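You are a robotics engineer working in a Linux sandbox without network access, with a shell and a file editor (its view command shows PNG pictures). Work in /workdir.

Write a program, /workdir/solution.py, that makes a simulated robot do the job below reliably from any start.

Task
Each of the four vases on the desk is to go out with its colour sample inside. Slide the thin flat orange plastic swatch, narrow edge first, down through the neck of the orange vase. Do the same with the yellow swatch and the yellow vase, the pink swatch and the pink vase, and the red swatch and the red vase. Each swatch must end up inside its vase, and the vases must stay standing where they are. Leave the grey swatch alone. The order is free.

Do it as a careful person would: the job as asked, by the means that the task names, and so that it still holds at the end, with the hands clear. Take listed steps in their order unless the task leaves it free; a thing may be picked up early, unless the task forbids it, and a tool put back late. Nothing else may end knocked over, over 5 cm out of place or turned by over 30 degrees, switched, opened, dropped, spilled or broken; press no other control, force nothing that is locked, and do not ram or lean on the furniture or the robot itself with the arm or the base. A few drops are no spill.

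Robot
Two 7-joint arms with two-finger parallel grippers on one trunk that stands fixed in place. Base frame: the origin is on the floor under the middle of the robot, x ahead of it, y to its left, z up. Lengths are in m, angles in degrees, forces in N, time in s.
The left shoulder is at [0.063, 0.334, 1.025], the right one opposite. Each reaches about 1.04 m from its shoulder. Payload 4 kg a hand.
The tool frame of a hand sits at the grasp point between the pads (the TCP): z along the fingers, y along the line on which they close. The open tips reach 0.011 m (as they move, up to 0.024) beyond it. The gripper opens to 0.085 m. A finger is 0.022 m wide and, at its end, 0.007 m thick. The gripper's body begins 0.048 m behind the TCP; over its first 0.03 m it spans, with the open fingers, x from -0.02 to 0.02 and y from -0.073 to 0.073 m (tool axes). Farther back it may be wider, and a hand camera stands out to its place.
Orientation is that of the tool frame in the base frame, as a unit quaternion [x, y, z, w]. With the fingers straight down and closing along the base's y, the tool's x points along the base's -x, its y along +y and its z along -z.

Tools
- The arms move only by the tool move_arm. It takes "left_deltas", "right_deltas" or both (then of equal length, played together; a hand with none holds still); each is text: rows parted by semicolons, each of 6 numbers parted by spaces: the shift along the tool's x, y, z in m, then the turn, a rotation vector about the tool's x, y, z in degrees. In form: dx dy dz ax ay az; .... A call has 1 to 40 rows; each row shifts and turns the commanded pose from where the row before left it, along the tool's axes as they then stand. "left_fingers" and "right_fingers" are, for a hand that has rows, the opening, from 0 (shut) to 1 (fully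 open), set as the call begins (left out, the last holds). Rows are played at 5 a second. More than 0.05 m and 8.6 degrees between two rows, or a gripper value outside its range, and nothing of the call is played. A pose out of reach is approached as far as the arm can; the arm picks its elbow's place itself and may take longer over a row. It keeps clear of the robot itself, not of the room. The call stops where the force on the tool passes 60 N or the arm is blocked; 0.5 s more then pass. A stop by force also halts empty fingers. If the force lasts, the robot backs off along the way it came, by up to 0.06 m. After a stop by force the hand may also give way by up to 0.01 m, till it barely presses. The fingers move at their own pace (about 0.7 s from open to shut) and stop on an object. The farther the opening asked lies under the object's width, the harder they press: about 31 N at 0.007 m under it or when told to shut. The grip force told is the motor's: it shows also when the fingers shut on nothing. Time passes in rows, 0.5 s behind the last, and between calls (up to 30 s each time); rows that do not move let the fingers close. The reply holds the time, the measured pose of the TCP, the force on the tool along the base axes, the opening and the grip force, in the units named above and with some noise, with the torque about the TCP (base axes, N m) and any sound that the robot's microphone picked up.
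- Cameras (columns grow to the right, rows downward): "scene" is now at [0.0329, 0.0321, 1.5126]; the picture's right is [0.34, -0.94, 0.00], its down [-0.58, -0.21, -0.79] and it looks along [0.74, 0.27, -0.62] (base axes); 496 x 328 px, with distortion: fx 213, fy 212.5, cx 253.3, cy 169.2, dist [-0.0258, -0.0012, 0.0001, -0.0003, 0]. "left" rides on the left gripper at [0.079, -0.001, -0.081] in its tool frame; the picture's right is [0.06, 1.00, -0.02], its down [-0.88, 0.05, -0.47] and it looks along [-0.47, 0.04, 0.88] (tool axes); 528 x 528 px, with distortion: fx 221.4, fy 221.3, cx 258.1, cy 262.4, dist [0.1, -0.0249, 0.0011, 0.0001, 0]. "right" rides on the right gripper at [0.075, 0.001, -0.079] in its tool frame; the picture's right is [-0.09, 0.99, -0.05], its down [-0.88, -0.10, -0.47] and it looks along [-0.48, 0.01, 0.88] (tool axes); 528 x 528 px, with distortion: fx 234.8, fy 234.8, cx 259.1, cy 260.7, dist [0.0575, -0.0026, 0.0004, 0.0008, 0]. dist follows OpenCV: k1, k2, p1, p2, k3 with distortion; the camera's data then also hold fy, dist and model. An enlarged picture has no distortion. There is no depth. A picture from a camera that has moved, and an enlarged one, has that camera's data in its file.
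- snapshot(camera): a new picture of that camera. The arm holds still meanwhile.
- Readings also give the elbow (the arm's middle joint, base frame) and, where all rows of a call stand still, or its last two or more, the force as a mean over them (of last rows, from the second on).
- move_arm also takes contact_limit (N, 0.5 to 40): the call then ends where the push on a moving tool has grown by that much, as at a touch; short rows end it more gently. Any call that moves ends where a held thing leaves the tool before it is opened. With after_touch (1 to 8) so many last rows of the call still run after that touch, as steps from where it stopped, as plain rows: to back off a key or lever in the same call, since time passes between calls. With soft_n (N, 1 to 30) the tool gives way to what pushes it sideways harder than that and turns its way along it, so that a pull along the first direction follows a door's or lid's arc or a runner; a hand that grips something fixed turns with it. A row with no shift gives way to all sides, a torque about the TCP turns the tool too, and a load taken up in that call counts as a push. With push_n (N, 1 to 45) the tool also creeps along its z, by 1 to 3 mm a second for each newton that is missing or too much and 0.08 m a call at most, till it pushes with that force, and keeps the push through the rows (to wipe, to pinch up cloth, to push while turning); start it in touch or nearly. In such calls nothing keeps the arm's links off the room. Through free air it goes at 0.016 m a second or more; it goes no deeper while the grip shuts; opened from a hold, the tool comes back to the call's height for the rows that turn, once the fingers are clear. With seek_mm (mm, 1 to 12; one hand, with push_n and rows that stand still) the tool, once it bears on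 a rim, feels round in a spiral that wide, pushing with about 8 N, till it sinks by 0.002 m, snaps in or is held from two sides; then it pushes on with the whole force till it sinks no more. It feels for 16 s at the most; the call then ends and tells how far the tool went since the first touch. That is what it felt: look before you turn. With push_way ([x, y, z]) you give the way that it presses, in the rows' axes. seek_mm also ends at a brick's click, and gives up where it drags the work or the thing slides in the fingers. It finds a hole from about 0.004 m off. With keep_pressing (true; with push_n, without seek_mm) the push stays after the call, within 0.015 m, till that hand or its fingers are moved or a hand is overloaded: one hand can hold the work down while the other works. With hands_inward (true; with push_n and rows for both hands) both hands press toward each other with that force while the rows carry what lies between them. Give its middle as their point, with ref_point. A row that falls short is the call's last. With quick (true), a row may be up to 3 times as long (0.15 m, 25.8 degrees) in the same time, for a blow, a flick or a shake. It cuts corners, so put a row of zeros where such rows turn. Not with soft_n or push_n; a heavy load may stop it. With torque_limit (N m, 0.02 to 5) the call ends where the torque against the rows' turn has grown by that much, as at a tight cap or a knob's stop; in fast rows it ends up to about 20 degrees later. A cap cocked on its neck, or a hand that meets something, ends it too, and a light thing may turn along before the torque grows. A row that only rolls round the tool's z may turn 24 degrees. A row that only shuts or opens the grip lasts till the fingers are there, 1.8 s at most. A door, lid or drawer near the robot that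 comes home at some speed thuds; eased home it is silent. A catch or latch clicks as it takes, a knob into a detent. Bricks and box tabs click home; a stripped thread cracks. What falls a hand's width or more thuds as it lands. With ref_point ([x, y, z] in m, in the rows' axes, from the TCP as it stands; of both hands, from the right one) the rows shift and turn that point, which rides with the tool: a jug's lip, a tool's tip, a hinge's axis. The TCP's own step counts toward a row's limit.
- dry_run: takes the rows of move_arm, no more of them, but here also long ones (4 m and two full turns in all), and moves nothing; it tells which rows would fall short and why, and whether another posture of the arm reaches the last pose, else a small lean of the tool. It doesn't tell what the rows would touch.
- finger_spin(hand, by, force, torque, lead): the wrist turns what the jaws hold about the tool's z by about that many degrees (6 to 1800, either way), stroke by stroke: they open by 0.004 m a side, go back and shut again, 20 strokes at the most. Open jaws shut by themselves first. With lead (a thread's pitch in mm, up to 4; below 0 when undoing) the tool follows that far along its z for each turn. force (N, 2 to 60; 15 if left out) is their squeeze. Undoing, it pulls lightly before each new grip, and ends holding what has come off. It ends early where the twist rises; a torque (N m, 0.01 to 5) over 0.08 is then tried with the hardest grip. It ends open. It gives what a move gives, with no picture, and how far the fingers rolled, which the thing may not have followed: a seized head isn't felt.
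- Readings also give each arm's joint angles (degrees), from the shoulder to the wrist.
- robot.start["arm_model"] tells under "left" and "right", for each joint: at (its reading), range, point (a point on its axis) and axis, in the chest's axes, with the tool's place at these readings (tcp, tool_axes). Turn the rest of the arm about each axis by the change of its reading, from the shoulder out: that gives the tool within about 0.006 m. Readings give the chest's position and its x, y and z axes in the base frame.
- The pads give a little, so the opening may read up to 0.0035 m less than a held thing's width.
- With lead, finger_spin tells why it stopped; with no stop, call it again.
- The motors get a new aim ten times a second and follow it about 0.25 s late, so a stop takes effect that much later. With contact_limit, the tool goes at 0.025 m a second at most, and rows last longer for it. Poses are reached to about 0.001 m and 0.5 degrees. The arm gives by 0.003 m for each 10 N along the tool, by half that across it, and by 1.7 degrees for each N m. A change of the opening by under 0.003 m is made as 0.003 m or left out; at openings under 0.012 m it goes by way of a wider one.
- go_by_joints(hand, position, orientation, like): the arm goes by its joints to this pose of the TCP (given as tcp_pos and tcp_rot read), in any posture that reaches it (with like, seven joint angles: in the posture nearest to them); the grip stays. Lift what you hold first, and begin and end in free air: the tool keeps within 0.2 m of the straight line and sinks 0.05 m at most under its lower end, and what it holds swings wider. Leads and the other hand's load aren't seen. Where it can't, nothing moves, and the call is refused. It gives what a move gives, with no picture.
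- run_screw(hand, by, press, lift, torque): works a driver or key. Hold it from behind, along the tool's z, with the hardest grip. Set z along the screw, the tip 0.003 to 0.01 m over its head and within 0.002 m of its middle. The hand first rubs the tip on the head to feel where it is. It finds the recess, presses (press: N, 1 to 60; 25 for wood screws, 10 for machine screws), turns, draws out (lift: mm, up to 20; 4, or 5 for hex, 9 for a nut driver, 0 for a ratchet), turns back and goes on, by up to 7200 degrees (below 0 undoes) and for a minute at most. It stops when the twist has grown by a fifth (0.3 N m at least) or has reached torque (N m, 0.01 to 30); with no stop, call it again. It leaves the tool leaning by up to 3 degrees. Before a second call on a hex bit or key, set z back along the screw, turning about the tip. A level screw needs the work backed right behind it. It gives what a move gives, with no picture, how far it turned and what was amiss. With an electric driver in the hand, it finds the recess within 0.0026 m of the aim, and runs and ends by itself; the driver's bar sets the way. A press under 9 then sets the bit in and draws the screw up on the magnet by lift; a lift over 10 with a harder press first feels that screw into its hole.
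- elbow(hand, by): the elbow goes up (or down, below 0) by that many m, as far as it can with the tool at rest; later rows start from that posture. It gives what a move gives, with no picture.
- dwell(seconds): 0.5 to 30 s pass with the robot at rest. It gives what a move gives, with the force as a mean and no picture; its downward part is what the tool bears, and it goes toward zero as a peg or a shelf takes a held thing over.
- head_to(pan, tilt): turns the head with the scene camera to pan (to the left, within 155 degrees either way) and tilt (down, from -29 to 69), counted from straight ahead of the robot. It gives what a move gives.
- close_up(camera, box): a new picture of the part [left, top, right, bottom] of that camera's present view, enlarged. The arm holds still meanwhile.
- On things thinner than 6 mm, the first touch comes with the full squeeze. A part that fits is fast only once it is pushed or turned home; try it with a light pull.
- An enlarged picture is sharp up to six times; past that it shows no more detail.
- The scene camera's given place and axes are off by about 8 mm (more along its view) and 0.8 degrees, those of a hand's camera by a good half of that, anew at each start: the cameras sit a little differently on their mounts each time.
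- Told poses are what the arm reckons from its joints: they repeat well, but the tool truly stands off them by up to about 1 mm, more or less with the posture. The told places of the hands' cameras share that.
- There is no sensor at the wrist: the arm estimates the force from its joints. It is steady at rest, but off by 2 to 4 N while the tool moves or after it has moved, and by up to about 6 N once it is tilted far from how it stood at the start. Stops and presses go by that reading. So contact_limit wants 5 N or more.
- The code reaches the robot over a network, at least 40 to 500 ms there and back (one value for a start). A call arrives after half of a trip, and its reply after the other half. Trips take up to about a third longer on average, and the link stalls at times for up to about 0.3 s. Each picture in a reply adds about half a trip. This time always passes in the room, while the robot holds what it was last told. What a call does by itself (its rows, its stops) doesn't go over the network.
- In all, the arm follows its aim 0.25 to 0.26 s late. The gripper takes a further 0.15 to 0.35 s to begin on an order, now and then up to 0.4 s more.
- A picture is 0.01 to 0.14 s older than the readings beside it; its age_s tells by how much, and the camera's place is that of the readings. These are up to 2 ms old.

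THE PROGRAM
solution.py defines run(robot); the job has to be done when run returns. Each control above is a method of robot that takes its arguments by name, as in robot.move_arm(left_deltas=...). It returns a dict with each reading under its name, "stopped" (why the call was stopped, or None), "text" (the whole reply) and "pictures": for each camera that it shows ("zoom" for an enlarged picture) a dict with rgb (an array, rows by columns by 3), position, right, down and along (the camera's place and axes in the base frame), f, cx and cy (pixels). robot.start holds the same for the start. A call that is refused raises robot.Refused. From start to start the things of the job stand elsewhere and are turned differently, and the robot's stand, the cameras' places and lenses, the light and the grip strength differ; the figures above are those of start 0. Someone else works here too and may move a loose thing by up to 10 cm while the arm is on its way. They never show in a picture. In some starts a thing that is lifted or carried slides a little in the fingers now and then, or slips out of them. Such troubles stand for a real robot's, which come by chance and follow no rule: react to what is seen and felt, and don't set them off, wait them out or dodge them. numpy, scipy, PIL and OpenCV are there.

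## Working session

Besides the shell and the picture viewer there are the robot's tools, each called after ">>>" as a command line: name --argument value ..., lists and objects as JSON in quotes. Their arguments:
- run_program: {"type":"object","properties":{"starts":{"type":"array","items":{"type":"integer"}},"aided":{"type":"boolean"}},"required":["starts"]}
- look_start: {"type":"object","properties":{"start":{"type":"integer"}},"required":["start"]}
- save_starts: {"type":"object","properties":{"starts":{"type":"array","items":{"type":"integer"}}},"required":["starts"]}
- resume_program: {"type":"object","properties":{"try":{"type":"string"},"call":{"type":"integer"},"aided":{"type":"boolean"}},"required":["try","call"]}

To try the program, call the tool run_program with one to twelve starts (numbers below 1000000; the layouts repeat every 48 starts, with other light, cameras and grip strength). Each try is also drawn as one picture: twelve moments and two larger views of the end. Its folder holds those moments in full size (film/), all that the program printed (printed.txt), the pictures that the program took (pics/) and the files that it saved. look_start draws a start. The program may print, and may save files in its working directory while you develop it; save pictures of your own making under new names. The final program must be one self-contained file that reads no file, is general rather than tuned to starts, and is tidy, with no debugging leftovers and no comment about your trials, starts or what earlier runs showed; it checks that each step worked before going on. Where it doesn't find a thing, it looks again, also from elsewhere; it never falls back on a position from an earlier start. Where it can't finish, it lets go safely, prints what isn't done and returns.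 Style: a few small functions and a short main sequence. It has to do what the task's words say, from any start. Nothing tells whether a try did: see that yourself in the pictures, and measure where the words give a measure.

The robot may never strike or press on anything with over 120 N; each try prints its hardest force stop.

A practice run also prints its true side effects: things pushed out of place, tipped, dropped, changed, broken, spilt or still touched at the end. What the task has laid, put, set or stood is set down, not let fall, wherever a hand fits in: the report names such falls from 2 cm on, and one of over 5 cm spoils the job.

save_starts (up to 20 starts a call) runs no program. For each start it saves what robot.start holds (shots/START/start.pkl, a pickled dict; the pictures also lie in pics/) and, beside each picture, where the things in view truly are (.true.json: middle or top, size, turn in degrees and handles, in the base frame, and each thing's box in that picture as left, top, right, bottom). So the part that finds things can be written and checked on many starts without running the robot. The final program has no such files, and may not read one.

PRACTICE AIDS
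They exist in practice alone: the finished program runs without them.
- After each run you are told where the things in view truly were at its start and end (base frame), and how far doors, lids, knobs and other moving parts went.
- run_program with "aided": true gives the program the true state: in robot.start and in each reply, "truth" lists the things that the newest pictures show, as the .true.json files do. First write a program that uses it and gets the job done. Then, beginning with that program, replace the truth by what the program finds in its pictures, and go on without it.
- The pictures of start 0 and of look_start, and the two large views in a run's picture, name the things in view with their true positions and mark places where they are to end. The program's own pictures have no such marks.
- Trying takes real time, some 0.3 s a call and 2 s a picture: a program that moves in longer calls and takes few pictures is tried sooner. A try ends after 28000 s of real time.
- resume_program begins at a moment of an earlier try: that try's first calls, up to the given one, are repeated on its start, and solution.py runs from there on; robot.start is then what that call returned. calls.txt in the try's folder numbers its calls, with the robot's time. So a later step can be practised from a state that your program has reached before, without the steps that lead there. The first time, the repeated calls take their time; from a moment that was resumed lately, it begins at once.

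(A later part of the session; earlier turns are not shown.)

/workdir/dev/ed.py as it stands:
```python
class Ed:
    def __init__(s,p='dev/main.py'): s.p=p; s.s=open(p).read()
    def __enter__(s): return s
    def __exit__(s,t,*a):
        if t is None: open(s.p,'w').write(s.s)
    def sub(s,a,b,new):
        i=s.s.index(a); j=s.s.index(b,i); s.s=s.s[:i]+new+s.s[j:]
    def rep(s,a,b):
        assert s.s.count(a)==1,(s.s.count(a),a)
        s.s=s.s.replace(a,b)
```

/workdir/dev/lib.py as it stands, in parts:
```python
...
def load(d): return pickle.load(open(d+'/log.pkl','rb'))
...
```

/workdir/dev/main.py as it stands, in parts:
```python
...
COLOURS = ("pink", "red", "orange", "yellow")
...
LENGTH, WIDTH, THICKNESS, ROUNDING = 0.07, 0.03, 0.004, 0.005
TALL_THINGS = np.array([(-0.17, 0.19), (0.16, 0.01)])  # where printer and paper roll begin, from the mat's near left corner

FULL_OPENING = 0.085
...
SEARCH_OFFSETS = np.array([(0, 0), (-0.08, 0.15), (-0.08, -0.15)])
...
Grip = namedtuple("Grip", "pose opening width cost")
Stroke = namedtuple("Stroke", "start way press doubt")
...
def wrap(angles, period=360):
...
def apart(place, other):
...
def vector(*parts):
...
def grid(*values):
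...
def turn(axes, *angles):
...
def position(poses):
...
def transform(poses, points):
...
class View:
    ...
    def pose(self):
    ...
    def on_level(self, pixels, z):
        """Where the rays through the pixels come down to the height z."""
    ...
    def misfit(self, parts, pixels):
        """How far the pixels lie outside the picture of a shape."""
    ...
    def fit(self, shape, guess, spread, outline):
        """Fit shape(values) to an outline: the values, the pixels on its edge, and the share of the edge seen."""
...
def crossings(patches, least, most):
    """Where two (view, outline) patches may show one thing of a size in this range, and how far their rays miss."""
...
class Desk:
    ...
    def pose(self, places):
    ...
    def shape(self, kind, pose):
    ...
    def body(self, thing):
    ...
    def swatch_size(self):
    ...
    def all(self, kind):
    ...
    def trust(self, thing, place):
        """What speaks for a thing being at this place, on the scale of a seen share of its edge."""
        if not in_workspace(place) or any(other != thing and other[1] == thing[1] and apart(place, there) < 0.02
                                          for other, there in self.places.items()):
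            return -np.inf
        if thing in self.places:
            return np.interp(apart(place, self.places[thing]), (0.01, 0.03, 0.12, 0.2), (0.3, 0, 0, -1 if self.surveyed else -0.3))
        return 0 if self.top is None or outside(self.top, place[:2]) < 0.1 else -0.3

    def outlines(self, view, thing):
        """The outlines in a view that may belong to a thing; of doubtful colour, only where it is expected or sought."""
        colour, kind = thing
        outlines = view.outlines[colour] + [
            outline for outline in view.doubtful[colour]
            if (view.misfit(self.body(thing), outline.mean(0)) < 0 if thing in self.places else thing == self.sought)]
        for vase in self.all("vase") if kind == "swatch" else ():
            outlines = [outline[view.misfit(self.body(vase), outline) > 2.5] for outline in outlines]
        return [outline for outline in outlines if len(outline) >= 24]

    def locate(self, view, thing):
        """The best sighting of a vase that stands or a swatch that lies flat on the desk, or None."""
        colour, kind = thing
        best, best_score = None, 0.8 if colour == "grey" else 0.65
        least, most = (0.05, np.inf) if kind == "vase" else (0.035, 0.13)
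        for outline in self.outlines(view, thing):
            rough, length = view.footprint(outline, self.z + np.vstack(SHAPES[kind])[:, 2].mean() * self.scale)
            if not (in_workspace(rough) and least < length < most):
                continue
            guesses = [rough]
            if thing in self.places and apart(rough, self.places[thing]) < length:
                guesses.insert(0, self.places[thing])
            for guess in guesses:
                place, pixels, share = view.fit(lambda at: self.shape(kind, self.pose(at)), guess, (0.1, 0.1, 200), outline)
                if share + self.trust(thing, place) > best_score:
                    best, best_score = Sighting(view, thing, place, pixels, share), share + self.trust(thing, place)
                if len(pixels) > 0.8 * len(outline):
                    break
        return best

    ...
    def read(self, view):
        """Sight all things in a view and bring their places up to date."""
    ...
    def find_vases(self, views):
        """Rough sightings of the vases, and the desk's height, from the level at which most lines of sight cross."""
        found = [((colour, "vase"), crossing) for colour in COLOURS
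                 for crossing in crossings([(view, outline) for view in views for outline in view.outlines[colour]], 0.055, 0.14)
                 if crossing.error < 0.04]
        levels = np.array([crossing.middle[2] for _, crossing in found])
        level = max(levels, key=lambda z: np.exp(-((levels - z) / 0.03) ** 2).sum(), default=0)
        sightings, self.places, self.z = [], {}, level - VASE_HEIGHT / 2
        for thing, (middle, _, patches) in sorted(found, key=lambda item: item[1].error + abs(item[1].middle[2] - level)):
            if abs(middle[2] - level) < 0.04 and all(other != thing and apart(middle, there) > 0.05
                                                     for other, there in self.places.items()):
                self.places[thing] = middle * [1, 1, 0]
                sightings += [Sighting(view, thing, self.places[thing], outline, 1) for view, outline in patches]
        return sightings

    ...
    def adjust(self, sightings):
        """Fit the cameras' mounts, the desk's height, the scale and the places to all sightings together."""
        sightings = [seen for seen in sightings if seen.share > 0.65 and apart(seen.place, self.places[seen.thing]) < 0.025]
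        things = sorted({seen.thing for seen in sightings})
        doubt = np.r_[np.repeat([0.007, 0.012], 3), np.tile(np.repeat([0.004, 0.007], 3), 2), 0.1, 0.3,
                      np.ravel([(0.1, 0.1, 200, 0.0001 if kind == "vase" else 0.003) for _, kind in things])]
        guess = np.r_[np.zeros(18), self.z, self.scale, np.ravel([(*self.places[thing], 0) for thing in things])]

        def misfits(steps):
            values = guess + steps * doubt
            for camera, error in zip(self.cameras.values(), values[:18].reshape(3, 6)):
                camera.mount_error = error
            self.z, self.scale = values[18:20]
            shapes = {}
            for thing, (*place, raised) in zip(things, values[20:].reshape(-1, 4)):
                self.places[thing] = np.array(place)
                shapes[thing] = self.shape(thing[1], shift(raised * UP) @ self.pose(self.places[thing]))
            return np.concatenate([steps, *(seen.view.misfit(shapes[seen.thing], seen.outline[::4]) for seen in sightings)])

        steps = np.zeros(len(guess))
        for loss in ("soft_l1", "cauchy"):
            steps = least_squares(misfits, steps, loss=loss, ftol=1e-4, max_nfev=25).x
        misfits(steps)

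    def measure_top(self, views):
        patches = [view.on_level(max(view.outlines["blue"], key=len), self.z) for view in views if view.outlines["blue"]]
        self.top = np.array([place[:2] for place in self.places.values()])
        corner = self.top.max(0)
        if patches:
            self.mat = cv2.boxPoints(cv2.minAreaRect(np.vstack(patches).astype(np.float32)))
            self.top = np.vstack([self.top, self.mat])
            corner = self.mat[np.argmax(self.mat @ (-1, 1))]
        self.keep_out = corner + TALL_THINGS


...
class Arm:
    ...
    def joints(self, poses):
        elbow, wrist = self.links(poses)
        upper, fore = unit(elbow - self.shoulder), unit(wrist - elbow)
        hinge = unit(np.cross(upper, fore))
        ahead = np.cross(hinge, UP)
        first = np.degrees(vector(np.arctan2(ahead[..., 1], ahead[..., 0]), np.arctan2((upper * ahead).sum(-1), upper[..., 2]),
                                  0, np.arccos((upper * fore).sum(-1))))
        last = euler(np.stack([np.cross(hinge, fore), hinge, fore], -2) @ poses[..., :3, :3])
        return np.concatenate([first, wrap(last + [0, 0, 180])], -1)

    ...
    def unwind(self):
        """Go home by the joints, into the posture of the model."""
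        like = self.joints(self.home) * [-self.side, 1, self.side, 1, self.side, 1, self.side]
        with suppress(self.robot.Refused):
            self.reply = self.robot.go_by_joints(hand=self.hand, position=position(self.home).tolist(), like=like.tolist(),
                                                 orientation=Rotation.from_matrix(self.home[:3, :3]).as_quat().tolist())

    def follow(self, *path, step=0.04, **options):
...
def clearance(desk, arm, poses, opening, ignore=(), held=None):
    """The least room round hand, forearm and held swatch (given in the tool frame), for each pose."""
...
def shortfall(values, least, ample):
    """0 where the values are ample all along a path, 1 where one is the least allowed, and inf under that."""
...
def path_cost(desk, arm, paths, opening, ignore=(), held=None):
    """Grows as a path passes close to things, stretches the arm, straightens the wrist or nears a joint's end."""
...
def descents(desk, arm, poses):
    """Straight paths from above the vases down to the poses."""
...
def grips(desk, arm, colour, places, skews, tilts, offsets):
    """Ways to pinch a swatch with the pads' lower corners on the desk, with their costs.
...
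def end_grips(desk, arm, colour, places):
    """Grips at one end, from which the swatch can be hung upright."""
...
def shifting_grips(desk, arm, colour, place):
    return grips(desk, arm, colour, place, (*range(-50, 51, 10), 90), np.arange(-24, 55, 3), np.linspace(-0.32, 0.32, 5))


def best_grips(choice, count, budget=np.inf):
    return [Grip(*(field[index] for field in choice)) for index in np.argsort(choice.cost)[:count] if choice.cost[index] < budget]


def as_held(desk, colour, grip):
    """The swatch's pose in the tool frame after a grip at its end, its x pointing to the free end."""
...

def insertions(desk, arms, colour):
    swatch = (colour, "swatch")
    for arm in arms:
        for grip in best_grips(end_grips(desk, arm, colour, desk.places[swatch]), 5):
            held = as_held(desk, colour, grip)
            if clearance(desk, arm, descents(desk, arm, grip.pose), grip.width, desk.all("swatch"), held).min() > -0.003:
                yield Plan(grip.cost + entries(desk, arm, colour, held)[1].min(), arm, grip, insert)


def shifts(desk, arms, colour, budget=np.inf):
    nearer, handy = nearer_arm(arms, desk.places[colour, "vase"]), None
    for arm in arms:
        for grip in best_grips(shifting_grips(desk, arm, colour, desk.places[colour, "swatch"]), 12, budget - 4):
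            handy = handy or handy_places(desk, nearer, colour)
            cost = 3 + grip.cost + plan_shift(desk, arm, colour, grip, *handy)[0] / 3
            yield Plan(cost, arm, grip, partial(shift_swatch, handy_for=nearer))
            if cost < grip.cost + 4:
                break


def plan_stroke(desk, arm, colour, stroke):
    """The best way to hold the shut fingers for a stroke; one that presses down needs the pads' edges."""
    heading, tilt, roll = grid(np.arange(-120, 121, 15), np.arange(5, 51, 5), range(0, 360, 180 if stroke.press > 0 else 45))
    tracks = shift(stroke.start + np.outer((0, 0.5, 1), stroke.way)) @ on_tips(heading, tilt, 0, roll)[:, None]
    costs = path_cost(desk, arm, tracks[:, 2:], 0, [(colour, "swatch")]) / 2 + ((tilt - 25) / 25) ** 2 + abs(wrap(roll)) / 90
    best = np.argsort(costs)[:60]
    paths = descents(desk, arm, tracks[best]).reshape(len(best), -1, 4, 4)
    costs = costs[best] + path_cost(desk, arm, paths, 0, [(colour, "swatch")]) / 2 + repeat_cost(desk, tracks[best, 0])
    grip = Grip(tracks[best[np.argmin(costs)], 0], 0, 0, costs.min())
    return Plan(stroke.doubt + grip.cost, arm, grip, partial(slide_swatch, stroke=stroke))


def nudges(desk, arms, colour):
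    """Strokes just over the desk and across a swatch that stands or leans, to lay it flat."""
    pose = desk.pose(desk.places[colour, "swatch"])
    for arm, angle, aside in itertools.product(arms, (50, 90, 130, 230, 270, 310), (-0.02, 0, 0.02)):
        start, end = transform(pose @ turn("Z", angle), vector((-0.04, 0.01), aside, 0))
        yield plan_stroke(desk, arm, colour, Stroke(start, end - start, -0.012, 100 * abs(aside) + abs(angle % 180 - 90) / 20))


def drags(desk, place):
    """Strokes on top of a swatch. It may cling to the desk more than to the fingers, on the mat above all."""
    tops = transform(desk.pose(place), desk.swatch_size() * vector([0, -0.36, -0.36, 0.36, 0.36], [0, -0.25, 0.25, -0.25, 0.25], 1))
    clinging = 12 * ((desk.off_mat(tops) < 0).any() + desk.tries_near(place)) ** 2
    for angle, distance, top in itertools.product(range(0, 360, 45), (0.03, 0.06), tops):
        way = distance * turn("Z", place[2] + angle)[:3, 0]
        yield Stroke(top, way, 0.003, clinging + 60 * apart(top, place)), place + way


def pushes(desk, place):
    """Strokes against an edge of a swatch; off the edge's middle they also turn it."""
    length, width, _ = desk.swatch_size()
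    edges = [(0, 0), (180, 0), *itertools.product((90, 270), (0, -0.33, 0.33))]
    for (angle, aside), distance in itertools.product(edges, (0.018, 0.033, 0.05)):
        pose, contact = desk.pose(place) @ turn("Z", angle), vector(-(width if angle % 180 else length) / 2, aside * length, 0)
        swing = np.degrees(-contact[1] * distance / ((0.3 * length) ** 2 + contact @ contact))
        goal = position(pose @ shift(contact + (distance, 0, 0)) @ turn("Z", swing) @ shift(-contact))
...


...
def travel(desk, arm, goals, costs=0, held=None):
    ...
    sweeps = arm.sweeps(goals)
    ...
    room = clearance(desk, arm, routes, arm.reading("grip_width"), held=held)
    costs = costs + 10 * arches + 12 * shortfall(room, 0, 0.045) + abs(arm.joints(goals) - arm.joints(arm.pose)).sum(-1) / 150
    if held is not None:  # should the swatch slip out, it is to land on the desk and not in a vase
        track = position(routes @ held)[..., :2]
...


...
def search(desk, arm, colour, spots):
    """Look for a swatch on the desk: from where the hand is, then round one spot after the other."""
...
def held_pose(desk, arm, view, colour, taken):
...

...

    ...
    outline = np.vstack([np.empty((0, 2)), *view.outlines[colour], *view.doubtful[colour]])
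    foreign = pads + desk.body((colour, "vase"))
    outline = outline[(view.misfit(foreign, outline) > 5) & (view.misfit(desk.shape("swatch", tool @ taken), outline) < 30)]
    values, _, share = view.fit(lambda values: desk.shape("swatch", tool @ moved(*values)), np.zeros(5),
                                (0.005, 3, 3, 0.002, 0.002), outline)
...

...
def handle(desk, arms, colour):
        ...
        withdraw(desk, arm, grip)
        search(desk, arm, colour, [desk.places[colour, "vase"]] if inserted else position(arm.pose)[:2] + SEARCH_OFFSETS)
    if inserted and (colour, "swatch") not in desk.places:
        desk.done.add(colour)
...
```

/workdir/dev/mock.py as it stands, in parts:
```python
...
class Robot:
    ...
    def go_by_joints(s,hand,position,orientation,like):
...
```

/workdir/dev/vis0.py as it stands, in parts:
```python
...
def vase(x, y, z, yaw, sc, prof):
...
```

```bash
cd /workdir && cat > /tmp/tidy.py <<'EOF'
from ed import Ed
with Ed() as e:
    e.rep('''TALL_THINGS = np.array([(-0.17, 0.19), (0.16, 0.01)])  # where printer and paper roll begin, from the mat's near left corner
''','''# Where the printer and the paper roll begin, from the mat's near left corner.
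TALL_THINGS = np.array([(-0.17, 0.19), (0.16, 0.01)])
''')
    e.rep('''            return np.interp(apart(place, self.places[thing]), (0.01, 0.03, 0.12, 0.2), (0.3, 0, 0, -1 if self.surveyed else -0.3))
''','''            far_off = -1 if self.surveyed else -0.3
            return np.interp(apart(place, self.places[thing]), (0.01, 0.03, 0.12, 0.2), (0.3, 0, 0, far_off))
''')
    e.rep('''"""The outlines in a view that may belong to a thing; of doubtful colour, only where it is expected or sought."""''',
          '''"""The outlines that may belong to a thing; those of doubtful colour only where it is expected or sought."""''')
    e.rep('''                place, pixels, share = view.fit(lambda at: self.shape(kind, self.pose(at)), guess, (0.1, 0.1, 200), outline)
''','''                place, pixels, share = view.fit(lambda at: self.shape(kind, self.pose(at)), guess, (0.1, 0.1, 200),
                                                outline)
''')
    e.rep('''        found = [((colour, "vase"), crossing) for colour in COLOURS
                 for crossing in crossings([(view, outline) for view in views for outline in view.outlines[colour]], 0.055, 0.14)
                 if crossing.error < 0.04]
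''','''        found = []
        for colour in COLOURS:
            patches = [(view, outline) for view in views for outline in view.outlines[colour]]
            found += [((colour, "vase"), crossing) for crossing in crossings(patches, 0.055, 0.14)
                      if crossing.error < 0.04]
''')
    e.rep('''        for thing, (middle, _, patches) in sorted(found, key=lambda item: item[1].error + abs(item[1].middle[2] - level)):
''','''        found.sort(key=lambda item: item[1].error + abs(item[1].middle[2] - level))
        for thing, (middle, _, patches) in found:
''')
    e.rep('''        sightings = [seen for seen in sightings if seen.share > 0.65 and apart(seen.place, self.places[seen.thing]) < 0.025]
''','''        sightings = [seen for seen in sightings
                     if seen.share > 0.65 and apart(seen.place, self.places[seen.thing]) < 0.025]
''')
    e.rep('''            return np.concatenate([steps, *(seen.view.misfit(shapes[seen.thing], seen.outline[::4]) for seen in sightings)])
''','''            edges = [seen.view.misfit(shapes[seen.thing], seen.outline[::4]) for seen in sightings]
            return np.concatenate([steps, *edges])
''')
    e.rep('''        patches = [view.on_level(max(view.outlines["blue"], key=len), self.z) for view in views if view.outlines["blue"]]
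''','''        """Find the blue mat, and from it and the things the part of the desk's top that is free to work on."""
        patches = [view.on_level(max(view.outlines["blue"], key=len), self.z)
                   for view in views if view.outlines["blue"]]
''')
    e.rep('''        first = np.degrees(vector(np.arctan2(ahead[..., 1], ahead[..., 0]), np.arctan2((upper * ahead).sum(-1), upper[..., 2]),
                                  0, np.arccos((upper * fore).sum(-1))))
''','''        swing, dip = np.arctan2(ahead[..., 1], ahead[..., 0]), np.arctan2((upper * ahead).sum(-1), upper[..., 2])
        first = np.degrees(vector(swing, dip, 0, np.arccos((upper * fore).sum(-1))))
''')
    e.rep('''        with suppress(self.robot.Refused):
            self.reply = self.robot.go_by_joints(hand=self.hand, position=position(self.home).tolist(), like=like.tolist(),
                                                 orientation=Rotation.from_matrix(self.home[:3, :3]).as_quat().tolist())
''','''        orientation = Rotation.from_matrix(self.home[:3, :3]).as_quat()
        with suppress(self.robot.Refused):
            self.reply = self.robot.go_by_joints(hand=self.hand, position=position(self.home).tolist(),
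                                                 orientation=orientation.tolist(), like=like.tolist())
''')
    e.rep('''    return grips(desk, arm, colour, place, (*range(-50, 51, 10), 90), np.arange(-24, 55, 3), np.linspace(-0.32, 0.32, 5))
''','''    """Grips of any kind, which need only be good for carrying the swatch."""
    skews = (*range(-50, 51, 10), 90)
    return grips(desk, arm, colour, place, skews, np.arange(-24, 55, 3), np.linspace(-0.32, 0.32, 5))
''')
    e.rep('''    return [Grip(*(field[index] for field in choice)) for index in np.argsort(choice.cost)[:count] if choice.cost[index] < budget]
''','''    best = np.argsort(choice.cost)[:count]
    return [Grip(*(field[index] for field in choice)) for index in best if choice.cost[index] < budget]
''')
    e.rep('''def insertions(desk, arms, colour):
    swatch = (colour, "swatch")
    for arm in arms:
        for grip in best_grips(end_grips(desk, arm, colour, desk.places[swatch]), 5):
            held = as_held(desk, colour, grip)
            if clearance(desk, arm, descents(desk, arm, grip.pose), grip.width, desk.all("swatch"), held).min() > -0.003:
''','''def insertions(desk, arms, colour):
    """Plans to take a swatch straight to its vase."""
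    for arm in arms:
        for grip in best_grips(end_grips(desk, arm, colour, desk.places[colour, "swatch"]), 5):
            held, lift = as_held(desk, colour, grip), descents(desk, arm, grip.pose)
            if clearance(desk, arm, lift, grip.width, desk.all("swatch"), held).min() > -0.003:
''')
    e.rep('''def shifts(desk, arms, colour, budget=np.inf):
''','''def shifts(desk, arms, colour, budget=np.inf):
    """Plans to carry a swatch to a place where it is easier to grip."""
''')
    e.rep('''    heading, tilt, roll = grid(np.arange(-120, 121, 15), np.arange(5, 51, 5), range(0, 360, 180 if stroke.press > 0 else 45))
''','''    rolls = range(0, 360, 180 if stroke.press > 0 else 45)
    heading, tilt, roll = grid(np.arange(-120, 121, 15), np.arange(5, 51, 5), rolls)
''')
    e.rep('''    costs = path_cost(desk, arm, tracks[:, 2:], 0, [(colour, "swatch")]) / 2 + ((tilt - 25) / 25) ** 2 + abs(wrap(roll)) / 90
''','''    awkward = ((tilt - 25) / 25) ** 2 + abs(wrap(roll)) / 90
    costs = path_cost(desk, arm, tracks[:, 2:], 0, [(colour, "swatch")]) / 2 + awkward
''')
    e.rep('''        yield plan_stroke(desk, arm, colour, Stroke(start, end - start, -0.012, 100 * abs(aside) + abs(angle % 180 - 90) / 20))
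''','''        doubt = 100 * abs(aside) + abs(angle % 180 - 90) / 20
        yield plan_stroke(desk, arm, colour, Stroke(start, end - start, -0.012, doubt))
''')
    e.rep('''    tops = transform(desk.pose(place), desk.swatch_size() * vector([0, -0.36, -0.36, 0.36, 0.36], [0, -0.25, 0.25, -0.25, 0.25], 1))
''','''    middle_and_corners = vector([0, -0.36, -0.36, 0.36, 0.36], [0, -0.25, 0.25, -0.25, 0.25], 1)
    tops = transform(desk.pose(place), desk.swatch_size() * middle_and_corners)
''')
    e.rep('''        pose, contact = desk.pose(place) @ turn("Z", angle), vector(-(width if angle % 180 else length) / 2, aside * length, 0)
''','''        pose = desk.pose(place) @ turn("Z", angle)
        contact = vector(-(width if angle % 180 else length) / 2, aside * length, 0)
''')
    e.rep('''    costs = costs + 10 * arches + 12 * shortfall(room, 0, 0.045) + abs(arm.joints(goals) - arm.joints(arm.pose)).sum(-1) / 150
''','''    turning = abs(arm.joints(goals) - arm.joints(arm.pose)).sum(-1)
    costs = costs + 10 * arches + 12 * shortfall(room, 0, 0.045) + turning / 150
''')
    e.rep('''    foreign = pads + desk.body((colour, "vase"))
    outline = outline[(view.misfit(foreign, outline) > 5) & (view.misfit(desk.shape("swatch", tool @ taken), outline) < 30)]
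''','''    foreign, expected = pads + desk.body((colour, "vase")), desk.shape("swatch", tool @ taken)
    outline = outline[(view.misfit(foreign, outline) > 5) & (view.misfit(expected, outline) < 30)]
''')
    e.rep('''        search(desk, arm, colour, [desk.places[colour, "vase"]] if inserted else position(arm.pose)[:2] + SEARCH_OFFSETS)
''','''        spots = [desk.places[colour, "vase"]] if inserted else position(arm.pose)[:2] + SEARCH_OFFSETS
        search(desk, arm, colour, spots)
''')
EOF
PYTHONPATH=dev python /tmp/tidy.py && awk 'length > 120 {print FILENAME":"FNR": "length": "$0}' dev/main.py; python - <<'EOF'
import ast,re,collections
src=open('/workdir/dev/main.py').read()
t=ast.parse(src)
names=collections.Counter(re.findall(r'[A-Za-z_]\w*',re.sub(r'""".*?"""|#.*?\n','\n',src,flags=re.S)))
defs=[]
for n in ast.walk(t):
    if isinstance(n,(ast.FunctionDef,ast.ClassDef)): defs.append(n.name)
    if isinstance(n,ast.Name) and isinstance(n.ctx,ast.Store): defs.append(n.id)
    if isinstance(n,ast.alias): defs.append((n.asname or n.name))
print('used once:',sorted({d for d in defs if names[d]<2}))
# unused locals / args
for f in ast.walk(t):
    if isinstance(f,ast.FunctionDef):
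        loads={n.id for n in ast.walk(f) if isinstance(n,ast.Name) and isinstance(n.ctx,ast.Load)}
        stores={n.id for n in ast.walk(f) if isinstance(n,ast.Name) and isinstance(n.ctx,ast.Store)}|{a.arg for a in f.args.args}
        un=stores-loads-{'_','self'}
        if un: print(f.name,un)
EOF
export OMP_NUM_THREADS=1; timeout 560 python dev/mock.py qms "[1]" "[0,1,2,3,4,5,6,7,8,9,10,11]" 2>&1 | tail -30
```

```text
used once: ['run']
slide_swatch {'colour', 'grip', 'desk'}
Traceback (most recent call last):
  File "/workdir/dev/mock.py", line 141, in <module>
    d=copy.deepcopy(D[s]); rng=np.random.default_rng(seed*100+s)
                    ~^^^
KeyError: 6
```

```bash
cd /workdir && export OMP_NUM_THREADS=1; timeout 570 python dev/mock.py qms "[1]" 2>&1 | tail -30
```

```text
17 of 17
```

```bash
cd /workdir && cp dev/main.py solution.py && cp dev/main.py dev/main_v2i.py && python -c "import ast;ast.parse(open('solution.py').read())" && grep -n "truth\|open(\|pickle\|imwrite\|np.save" solution.py; wc -l solution.py; tail -15 solution.py
```

```text
1127 solution.py
    if len(desk.done) == len(COLOURS):
        print("All four swatches are in their vases.")


def run(robot):
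    desk, arms = Desk(robot), [Arm(robot, "left"), Arm(robot, "right")]
    try:
        survey(desk, arms)
        for colour in COLOURS * ROUNDS:
            if colour not in desk.done and (colour, "vase") in desk.places:
                work_on(desk, arms, colour)
        park(desk, *arms)
    except (Setback, robot.Refused) as trouble:
        print(f"Stopped: {trouble}")
    report(desk)
```

>>> run_program --starts '[36,37,38,39,40,41,42,43,44,45,46,47]' --aided false

```text
start 36: the program ran to its end; ended at 650 s after 323 calls; force stops 0; side effects: none; picture: runs/020_start36/film.png
truly, at the start (base frame, m): colour swatch middle [0.806, -0.29, 0.778], turned 90.0 degrees; printed vase middle [0.731, -0.422, 0.845], turned -170.0 degrees; colour swatch middle [0.83, -0.426, 0.778], turned -3.0 degrees; printed vase middle [0.704, -0.18, 0.845], turned -51.0 degrees; colour swatch middle [0.917, 0.197, 0.781], turned 4.0 degrees; printed vase middle [0.77, 0.084, 0.845], turned -110.0 degrees; colour swatch middle [0.904, 0.329, 0.781], turned -136.0 degrees; printed vase middle [0.802, 0.28, 0.845], turned 179.0 degrees
truly, at the end (base frame, m): printed vase middle [0.729, -0.421, 0.845], turned -169.0 degrees; printed vase middle [0.702, -0.179, 0.845], turned -52.0 degrees; colour swatch middle [0.761, 0.073, 0.816], turned 52.0 degrees; printed vase middle [0.77, 0.084, 0.845], turned -110.0 degrees; colour swatch middle [0.797, 0.268, 0.817], turned -149.0 degrees; printed vase middle [0.803, 0.279, 0.845], turned 179.0 degrees
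truly, parts that move: top white drawer slides from 0 (shut) to 373 (open) mm: 31.2 at the start, 31.2 to 31.2 on the way, 31.2 at the end
pink: things have moved
red: the swatch could not be slid all the way
yellow: the fingers missed the swatch
All four swatches are in their vases.

start 37: the program ran to its end; ended at 389 s after 202 calls; force stops 0; side effects: none; picture: runs/020_start37/film.png
truly, at the start (base frame, m): colour swatch middle [0.873, -0.143, 0.726], turned 54.0 degrees; printed vase middle [0.745, -0.238, 0.787], turned 12.0 degrees; colour swatch middle [0.867, -0.248, 0.726], turned 0.0 degrees; printed vase middle [0.662, -0.047, 0.787], turned 95.0 degrees; colour swatch middle [0.842, 0.306, 0.729], turned 44.0 degrees; printed vase middle [0.689, 0.225, 0.787], turned 129.0 degrees; colour swatch middle [0.825, 0.429, 0.729], turned -153.0 degrees; printed vase middle [0.723, 0.411, 0.787], turned 167.0 degrees
truly, at the end (base frame, m): colour swatch middle [0.749, -0.237, 0.755], turned -129.0 degrees; printed vase middle [0.747, -0.239, 0.787], turned 12.0 degrees; printed vase middle [0.662, -0.047, 0.787], turned 96.0 degrees; printed vase middle [0.689, 0.225, 0.787], turned 129.0 degrees; colour swatch middle [0.726, 0.405, 0.761], turned 48.0 degrees; printed vase middle [0.723, 0.411, 0.787], turned 167.0 degrees
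All four swatches are in their vases.

start 38: the program ran to its end; ended at 366 s after 181 calls; force stops 0; side effects: none; picture: runs/020_start38/film.png
truly, at the start (base frame, m): colour swatch middle [0.835, -0.285, 0.784], turned -121.0 degrees; printed vase middle [0.688, -0.366, 0.853], turned -21.0 degrees; colour swatch middle [0.768, -0.447, 0.784], turned -75.0 degrees; printed vase middle [0.655, -0.157, 0.853], turned 32.0 degrees; colour swatch middle [0.901, 0.233, 0.788], turned 130.0 degrees; printed vase middle [0.67, 0.121, 0.853], turned 53.0 degrees; printed vase middle [0.728, 0.28, 0.853], turned 27.0 degrees
truly, at the end (base frame, m): printed vase middle [0.69, -0.366, 0.853], turned -21.0 degrees; printed vase middle [0.655, -0.157, 0.853], turned 32.0 degrees; colour swatch middle [0.665, 0.112, 0.823], turned 179.0 degrees; printed vase middle [0.67, 0.121, 0.853], turned 53.0 degrees; colour swatch middle [0.727, 0.274, 0.814], turned 94.0 degrees; printed vase middle [0.726, 0.279, 0.853], turned 27.0 degrees
All four swatches are in their vases.

start 39: the program ran to its end; ended at 461 s after 240 calls; force stops 0; side effects: none; picture: runs/020_start39/film.png
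truly, at the start (base frame, m): colour swatch middle [0.759, -0.287, 0.712], turned 2.0 degrees; printed vase middle [0.642, -0.339, 0.775], turned -150.0 degrees; colour swatch middle [0.71, -0.443, 0.712], turned -3.0 degrees; printed vase middle [0.647, -0.156, 0.775], turned 169.0 degrees; colour swatch middle [0.818, 0.209, 0.715], turned -42.0 degrees; printed vase middle [0.683, 0.103, 0.775], turned -15.0 degrees; colour swatch middle [0.799, 0.273, 0.715], turned 20.0 degrees; printed vase middle [0.69, 0.313, 0.775], turned 70.0 degrees
truly, at the end (base frame, m): colour swatch middle [0.646, -0.346, 0.749], turned 56.0 degrees; printed vase middle [0.643, -0.34, 0.775], turned -150.0 degrees; printed vase middle [0.646, -0.157, 0.775], turned 169.0 degrees; printed vase middle [0.683, 0.103, 0.775], turned -15.0 degrees; colour swatch middle [0.687, 0.311, 0.742], turned 74.0 degrees; printed vase middle [0.688, 0.314, 0.775], turned 71.0 degrees
truly, parts that move: filament printer door turns from 0 (shut) to 100 (open) degrees: 0 at the start, 0 to 0 on the way, 0 at the end
pink: things have moved
All four swatches are in their vases.

start 40: the program ran to its end; ended at 588 s after 316 calls; force stops 0; side effects: none; picture: runs/020_start40/film.png
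truly, at the start (base frame, m): colour swatch middle [0.84, -0.173, 0.716], turned -124.0 degrees; printed vase middle [0.718, -0.221, 0.771], turned 13.0 degrees; colour swatch middle [0.807, -0.317, 0.716], turned -49.0 degrees; printed vase middle [0.68, -0.045, 0.771], turned -178.0 degrees; colour swatch middle [0.868, 0.307, 0.719], turned -4.0 degrees; printed vase middle [0.719, 0.201, 0.771], turned -163.0 degrees; colour swatch middle [0.844, 0.434, 0.719], turned -176.0 degrees; printed vase middle [0.744, 0.412, 0.771], turned -124.0 degrees
truly, at the end (base frame, m): printed vase middle [0.718, -0.221, 0.771], turned 13.0 degrees; printed vase middle [0.681, -0.045, 0.771], turned -178.0 degrees; printed vase middle [0.719, 0.201, 0.771], turned -163.0 degrees; colour swatch middle [0.739, 0.405, 0.746], turned -156.0 degrees; printed vase middle [0.745, 0.41, 0.771], turned -124.0 degrees
truly, parts that move: top white drawer slides from 0 (shut) to 336 (open) mm: 56.5 at the start, 56.5 to 56.5 on the way, 56.5 at the end; filament printer door turns from 0 (shut) to 100 (open) degrees: 0 at the start, 0 to 0 on the way, 0 at the end
pink: the swatch slipped out
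pink: the swatch slipped out
red: the swatch slipped out
red: the fingers missed the swatch
red: the swatch slipped out
All four swatches are in their vases.

start 41: the program ran to its end; ended at 492 s after 262 calls; force stops 0; side effects: none; picture: runs/020_start41/film.png
truly, at the start (base frame, m): colour swatch middle [0.735, -0.301, 0.702], turned -7.0 degrees; printed vase middle [0.67, -0.383, 0.76], turned -76.0 degrees; colour swatch middle [0.765, -0.373, 0.702], turned 68.0 degrees; printed vase middle [0.62, -0.135, 0.76], turned -105.0 degrees; colour swatch middle [0.829, 0.203, 0.705], turned -35.0 degrees; printed vase middle [0.623, 0.107, 0.76], turned 9.0 degrees; printed vase middle [0.718, 0.256, 0.76], turned -13.0 degrees
truly, at the end (base frame, m): colour swatch middle [0.675, -0.381, 0.727], turned -143.0 degrees; printed vase middle [0.671, -0.383, 0.76], turned -76.0 degrees; printed vase middle [0.623, -0.134, 0.76], turned -105.0 degrees; printed vase middle [0.623, 0.107, 0.76], turned 9.0 degrees; colour swatch middle [0.713, 0.257, 0.736], turned 64.0 degrees; printed vase middle [0.718, 0.256, 0.76], turned -13.0 degrees
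pink: the swatch slipped out
All four swatches are in their vases.

start 42: the program ran to its end; ended at 475 s after 255 calls; force stops 0; side effects: none; picture: runs/020_start42/film.png
truly, at the start (base frame, m): colour swatch middle [0.903, -0.245, 0.781], turned 137.0 degrees; printed vase middle [0.77, -0.308, 0.849], turned 65.0 degrees; colour swatch middle [0.905, -0.337, 0.781], turned -145.0 degrees; printed vase middle [0.692, -0.105, 0.849], turned -69.0 degrees; colour swatch middle [0.882, 0.261, 0.784], turned -80.0 degrees; printed vase middle [0.675, 0.194, 0.849], turned 170.0 degrees; printed vase middle [0.741, 0.372, 0.849], turned -58.0 degrees
truly, at the end (base frame, m): printed vase middle [0.77, -0.308, 0.849], turned 65.0 degrees; printed vase middle [0.691, -0.103, 0.849], turned -70.0 degrees; printed vase middle [0.677, 0.193, 0.849], turned 170.0 degrees; colour swatch middle [0.745, 0.373, 0.811], turned 9.0 degrees; printed vase middle [0.74, 0.372, 0.849], turned -58.0 degrees
red: things have moved
All four swatches are in their vases.

start 43: the program ran to its end; ended at 416 s after 221 calls; force stops 0; side effects: none; picture: runs/020_start43/film.png
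truly, at the start (base frame, m): colour swatch middle [0.833, -0.14, 0.791], turned 21.0 degrees; printed vase middle [0.731, -0.273, 0.859], turned 90.0 degrees; colour swatch middle [0.789, -0.363, 0.791], turned 161.0 degrees; printed vase middle [0.639, -0.106, 0.859], turned 142.0 degrees; colour swatch middle [0.833, 0.315, 0.794], turned -3.0 degrees; printed vase middle [0.588, 0.215, 0.859], turned -107.0 degrees; colour swatch middle [0.809, 0.438, 0.794], turned -25.0 degrees; printed vase middle [0.693, 0.407, 0.859], turned -11.0 degrees
truly, at the end (base frame, m): colour swatch middle [0.745, -0.27, 0.831], turned -114.0 degrees; printed vase middle [0.732, -0.273, 0.859], turned 90.0 degrees; printed vase middle [0.639, -0.106, 0.859], turned 142.0 degrees; printed vase middle [0.588, 0.216, 0.859], turned -107.0 degrees; colour swatch middle [0.682, 0.405, 0.83], turned -18.0 degrees; printed vase middle [0.693, 0.406, 0.859], turned -12.0 degrees
pink: the swatch slipped out
All four swatches are in their vases.

start 44: the program ran to its end; ended at 424 s after 221 calls; force stops 0; side effects: none; picture: runs/020_start44/film.png
truly, at the start (base frame, m): colour swatch middle [0.796, -0.232, 0.791], turned 3.0 degrees; printed vase middle [0.66, -0.316, 0.854], turned -15.0 degrees; colour swatch middle [0.803, -0.334, 0.791], turned 60.0 degrees; printed vase middle [0.625, -0.104, 0.854], turned -80.0 degrees; colour swatch middle [0.845, 0.299, 0.794], turned -4.0 degrees; printed vase middle [0.682, 0.195, 0.854], turned -107.0 degrees; colour swatch middle [0.832, 0.388, 0.794], turned -178.0 degrees; printed vase middle [0.703, 0.371, 0.854], turned -127.0 degrees
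truly, at the end (base frame, m): colour swatch middle [0.66, -0.321, 0.819], turned 97.0 degrees; printed vase middle [0.659, -0.316, 0.854], turned -15.0 degrees; printed vase middle [0.625, -0.104, 0.854], turned -80.0 degrees; colour swatch middle [0.682, 0.195, 0.828], turned -34.0 degrees; printed vase middle [0.682, 0.195, 0.854], turned -107.0 degrees; colour swatch middle [0.701, 0.371, 0.828], turned -136.0 degrees; printed vase middle [0.703, 0.371, 0.854], turned -127.0 degrees
red: the swatch slipped out
All four swatches are in their vases.

start 45: the program ran to its end; ended at 528 s after 292 calls; force stops 0; side effects: none; picture: runs/020_start45/film.png
truly, at the start (base frame, m): colour swatch middle [0.844, -0.15, 0.802], turned -152.0 degrees; printed vase middle [0.756, -0.244, 0.867], turned 11.0 degrees; colour swatch middle [0.84, -0.341, 0.802], turned -92.0 degrees; printed vase middle [0.635, -0.054, 0.867], turned 71.0 degrees; colour swatch middle [0.879, 0.361, 0.805], turned 166.0 degrees; printed vase middle [0.735, 0.257, 0.867], turned 22.0 degrees; printed vase middle [0.745, 0.403, 0.867], turned 89.0 degrees
truly, at the end (base frame, m): printed vase middle [0.754, -0.243, 0.867], turned 11.0 degrees; printed vase middle [0.635, -0.053, 0.867], turned 70.0 degrees; printed vase middle [0.737, 0.257, 0.867], turned 22.0 degrees; colour swatch middle [0.743, 0.405, 0.84], turned 150.0 degrees; printed vase middle [0.745, 0.403, 0.867], turned 89.0 degrees
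pink: things have moved
orange: the swatch slipped out
orange: the swatch slipped out
All four swatches are in their vases.

start 46: the program ran to its end; ended at 638 s after 283 calls; force stops 0; side effects: none; picture: runs/020_start46/film.png
truly, at the start (base frame, m): colour swatch middle [0.851, -0.254, 0.783], turned 131.0 degrees; printed vase middle [0.687, -0.321, 0.843], turned -27.0 degrees; colour swatch middle [0.775, -0.373, 0.783], turned -96.0 degrees; printed vase middle [0.648, -0.127, 0.843], turned -116.0 degrees; colour swatch middle [0.878, 0.267, 0.786], turned 143.0 degrees; printed vase middle [0.733, 0.155, 0.843], turned 141.0 degrees; colour swatch middle [0.859, 0.354, 0.786], turned -28.0 degrees; printed vase middle [0.744, 0.343, 0.843], turned -7.0 degrees
truly, at the end (base frame, m): colour swatch middle [0.692, -0.324, 0.818], turned 77.0 degrees; printed vase middle [0.687, -0.321, 0.843], turned -27.0 degrees; printed vase middle [0.65, -0.129, 0.843], turned -116.0 degrees; colour swatch middle [0.728, 0.153, 0.809], turned 29.0 degrees; printed vase middle [0.732, 0.155, 0.843], turned 142.0 degrees; printed vase middle [0.742, 0.346, 0.843], turned -8.0 degrees
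pink: the swatch slipped out
pink: the arm fell short (out of reach)
pink: the arm fell short (out of reach)
All four swatches are in their vases.

start 47: the program ran to its end; ended at 374 s after 202 calls; force stops 0; side effects: none; picture: runs/020_start47/film.png
truly, at the start (base frame, m): colour swatch middle [0.862, -0.136, 0.816], turned 151.0 degrees; printed vase middle [0.631, -0.264, 0.883], turned 40.0 degrees; colour swatch middle [0.839, -0.319, 0.816], turned -76.0 degrees; printed vase middle [0.558, -0.046, 0.883], turned 142.0 degrees; colour swatch middle [0.812, 0.385, 0.82], turned 63.0 degrees; printed vase middle [0.685, 0.253, 0.883], turned 71.0 degrees; colour swatch middle [0.8, 0.465, 0.82], turned 155.0 degrees; printed vase middle [0.681, 0.44, 0.883], turned 113.0 degrees
truly, at the end (base frame, m): colour swatch middle [0.637, -0.263, 0.845], turned 19.0 degrees; printed vase middle [0.633, -0.264, 0.883], turned 41.0 degrees; printed vase middle [0.558, -0.045, 0.883], turned 142.0 degrees; colour swatch middle [0.684, 0.249, 0.847], turned 37.0 degrees; printed vase middle [0.687, 0.252, 0.883], turned 71.0 degrees; colour swatch middle [0.683, 0.442, 0.845], turned 46.0 degrees; printed vase middle [0.68, 0.439, 0.883], turned 113.0 degrees
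All four swatches are in their vases.
```

View /workdir/runs/020_start36/film.png

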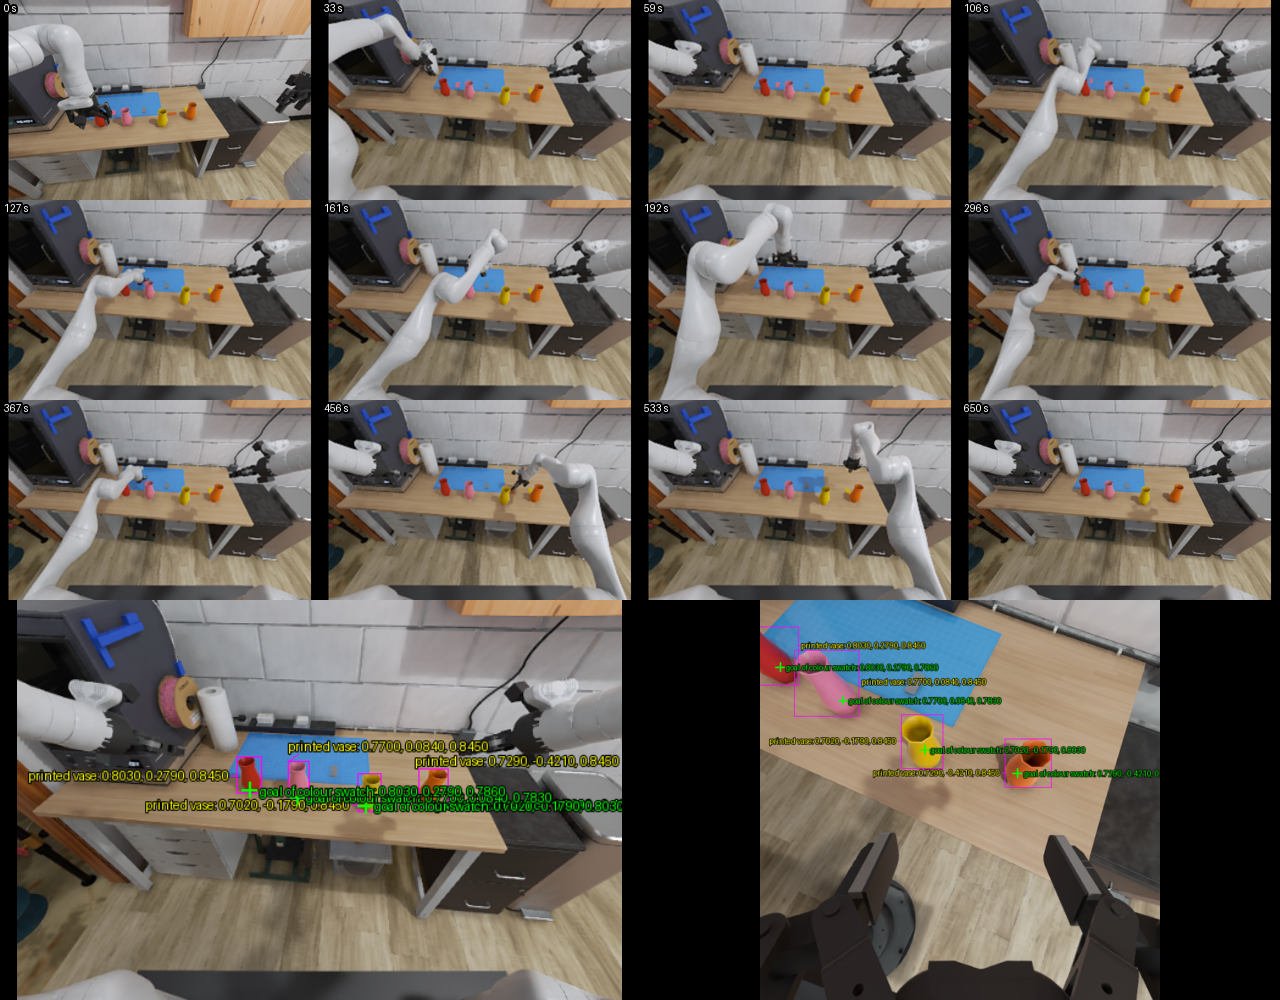

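```bash
cd /workdir && ls runs/020_start36 runs/020_start36/film; ls runs/020_start36/pics | wc -l; ls runs/020_start36/pics | tail -20; tail -25 runs/020_start36/calls.txt | cut -c1-220; cat runs/020_start36/pics/$(ls runs/020_start36/pics | grep json | tail -1)
```

```text
runs/020_start36:
calls.txt
film
film.png
pics
printed.txt
solution.py

runs/020_start36/film:
00_0s.png
01_33s.png
02_59s.png
03_106s.png
04_127s.png
05_161s.png
06_192s.png
07_296s.png
08_367s.png
09_456s.png
10_533s.png
11_650s.png
244
332_right.json
332_right.png
341_zoom.json
341_zoom.png
342_right.json
342_right.png
345_zoom.json
345_zoom.png
346_right.json
346_right.png
352_zoom.json
352_zoom.png
353_right.json
353_right.png
355_right.json
355_right.png
357_right.json
357_right.png
359_right.json
359_right.png
299 604.2 s move_arm
300 605.1 s move_arm
301 606.7 s move_arm
302 608.6 s move_arm
303 614.2 s move_arm
304 614.2 s close_up
305 614.8 s snapshot
306 617.0 s move_arm
307 620.3 s move_arm
308 620.4 s close_up
309 620.9 s snapshot
310 623.0 s move_arm
311 624.6 s move_arm
312 625.5 s move_arm
313 627.1 s move_arm
314 627.1 s close_up
315 627.7 s snapshot
316 634.8 s move_arm
317 634.9 s snapshot
318 640.9 s move_arm
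319 640.9 s snapshot
320 644.7 s move_arm
321 644.8 s snapshot
322 648.5 s move_arm
323 650.2 s go_by_joints
{"position": [0.696, -0.1762, 1.1918], "right": [0.032, -0.9991, 0.026], "down": [-0.9902, -0.0281, 0.1369], "along": [-0.1361, -0.0302, -0.9903], "f": 276.9, "cx": 275.3, "cy": 254.5, "fy": 277.0, "dist": [0.073, -0.0242, -0.0009, -0.0006, 0], "model": "radial", "age_s": 0.029}
```

```bash
cd /workdir && cat > dev/verify.py <<'EOF'
import sys,glob,json,cv2,numpy as np
V={36:[(0.729,-0.421,0.845),(0.702,-0.179,0.845),(0.77,0.084,0.845),(0.803,0.279,0.845)],
37:[(0.747,-0.239,0.787),(0.662,-0.047,0.787),(0.689,0.225,0.787),(0.723,0.411,0.787)],
38:[(0.69,-0.366,0.853),(0.655,-0.157,0.853),(0.67,0.121,0.853),(0.726,0.279,0.853)],
39:[(0.643,-0.34,0.775),(0.646,-0.157,0.775),(0.683,0.103,0.775),(0.688,0.314,0.775)],
40:[(0.718,-0.221,0.771),(0.681,-0.045,0.771),(0.719,0.201,0.771),(0.745,0.41,0.771)],
41:[(0.671,-0.383,0.76),(0.623,-0.134,0.76),(0.623,0.107,0.76),(0.718,0.256,0.76)],
42:[(0.77,-0.308,0.849),(0.691,-0.103,0.849),(0.677,0.193,0.849),(0.74,0.372,0.849)],
43:[(0.732,-0.273,0.859),(0.639,-0.106,0.859),(0.588,0.216,0.859),(0.693,0.406,0.859)],
44:[(0.659,-0.316,0.854),(0.625,-0.104,0.854),(0.682,0.195,0.854),(0.703,0.371,0.854)],
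45:[(0.754,-0.243,0.867),(0.635,-0.053,0.867),(0.737,0.257,0.867),(0.745,0.403,0.867)],
46:[(0.687,-0.321,0.843),(0.65,-0.129,0.843),(0.732,0.155,0.843),(0.742,0.346,0.843)],
47:[(0.633,-0.264,0.883),(0.558,-0.045,0.883),(0.687,0.252,0.883),(0.68,0.439,0.883)]}
def crop(f,j,p,r,N=190,gamma=1):
    R=np.array([j['right'],j['down'],j['along']]); q=R@(np.array(p)-j['position'])
    K=np.array([[j['f'],0,j['cx']],[0,j['fy'],j['cy']],[0,0,1]])
    u=cv2.projectPoints(q[None],np.zeros(3),np.zeros(3),K,np.array(j['dist'],float))[0].ravel()
    h=j['f']*r/q[2]; s=N/2/h
    im=cv2.warpAffine(cv2.imread(f),np.array([[s,0,N/2-s*u[0]],[0,s,N/2-s*u[1]]]),(N,N),flags=cv2.INTER_CUBIC)
    return (255*(im/255)**gamma).astype(np.uint8)
rows=[]
for s in map(int,sys.argv[3:]):
    fs=sorted(glob.glob(f'runs/{sys.argv[1]}_start{s}/pics/*_left.png')+glob.glob(f'runs/{sys.argv[1]}_start{s}/pics/*_right.png'))
    js=[json.load(open(f[:-3]+'json')) for f in fs]
    row=[]
    for v in V[s]:
        rim=np.array(v)+[0,0,0.065]
        near=[i for i,j in enumerate(js) if np.linalg.norm(np.array(j['position'])+0.11*np.array(j['along'])+0.03*np.array(j['down'])-rim-[0,0,0.015])<0.035]
        i=near[-1]
        row.append(crop(fs[i],js[i],rim,0.06)); cv2.putText(row[-1],f'{s} {fs[i].split("/")[-1][:3]}',(2,14),0,0.5,(255,255,255),1)
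        k=min(range(i+1,len(js)),key=lambda k:np.linalg.norm((np.array(js[k]['position'])-v)[:2])/max(js[k]['position'][2]-v[2],1e-3))
        row.append(crop(fs[k],js[k],rim,0.04,gamma=0.6)); cv2.putText(row[-1],fs[k].split("/")[-1][:3],(2,14),0,0.5,(255,255,255),1)
    rows.append(np.hstack(row))
cv2.imwrite(sys.argv[2],np.vstack(rows))
EOF
python dev/verify.py 020 /tmp/va.png 36 37 38 39 40 41 && python dev/verify.py 020 /tmp/vb.png 42 43 44 45 46 47
```

```text
(no output)
```

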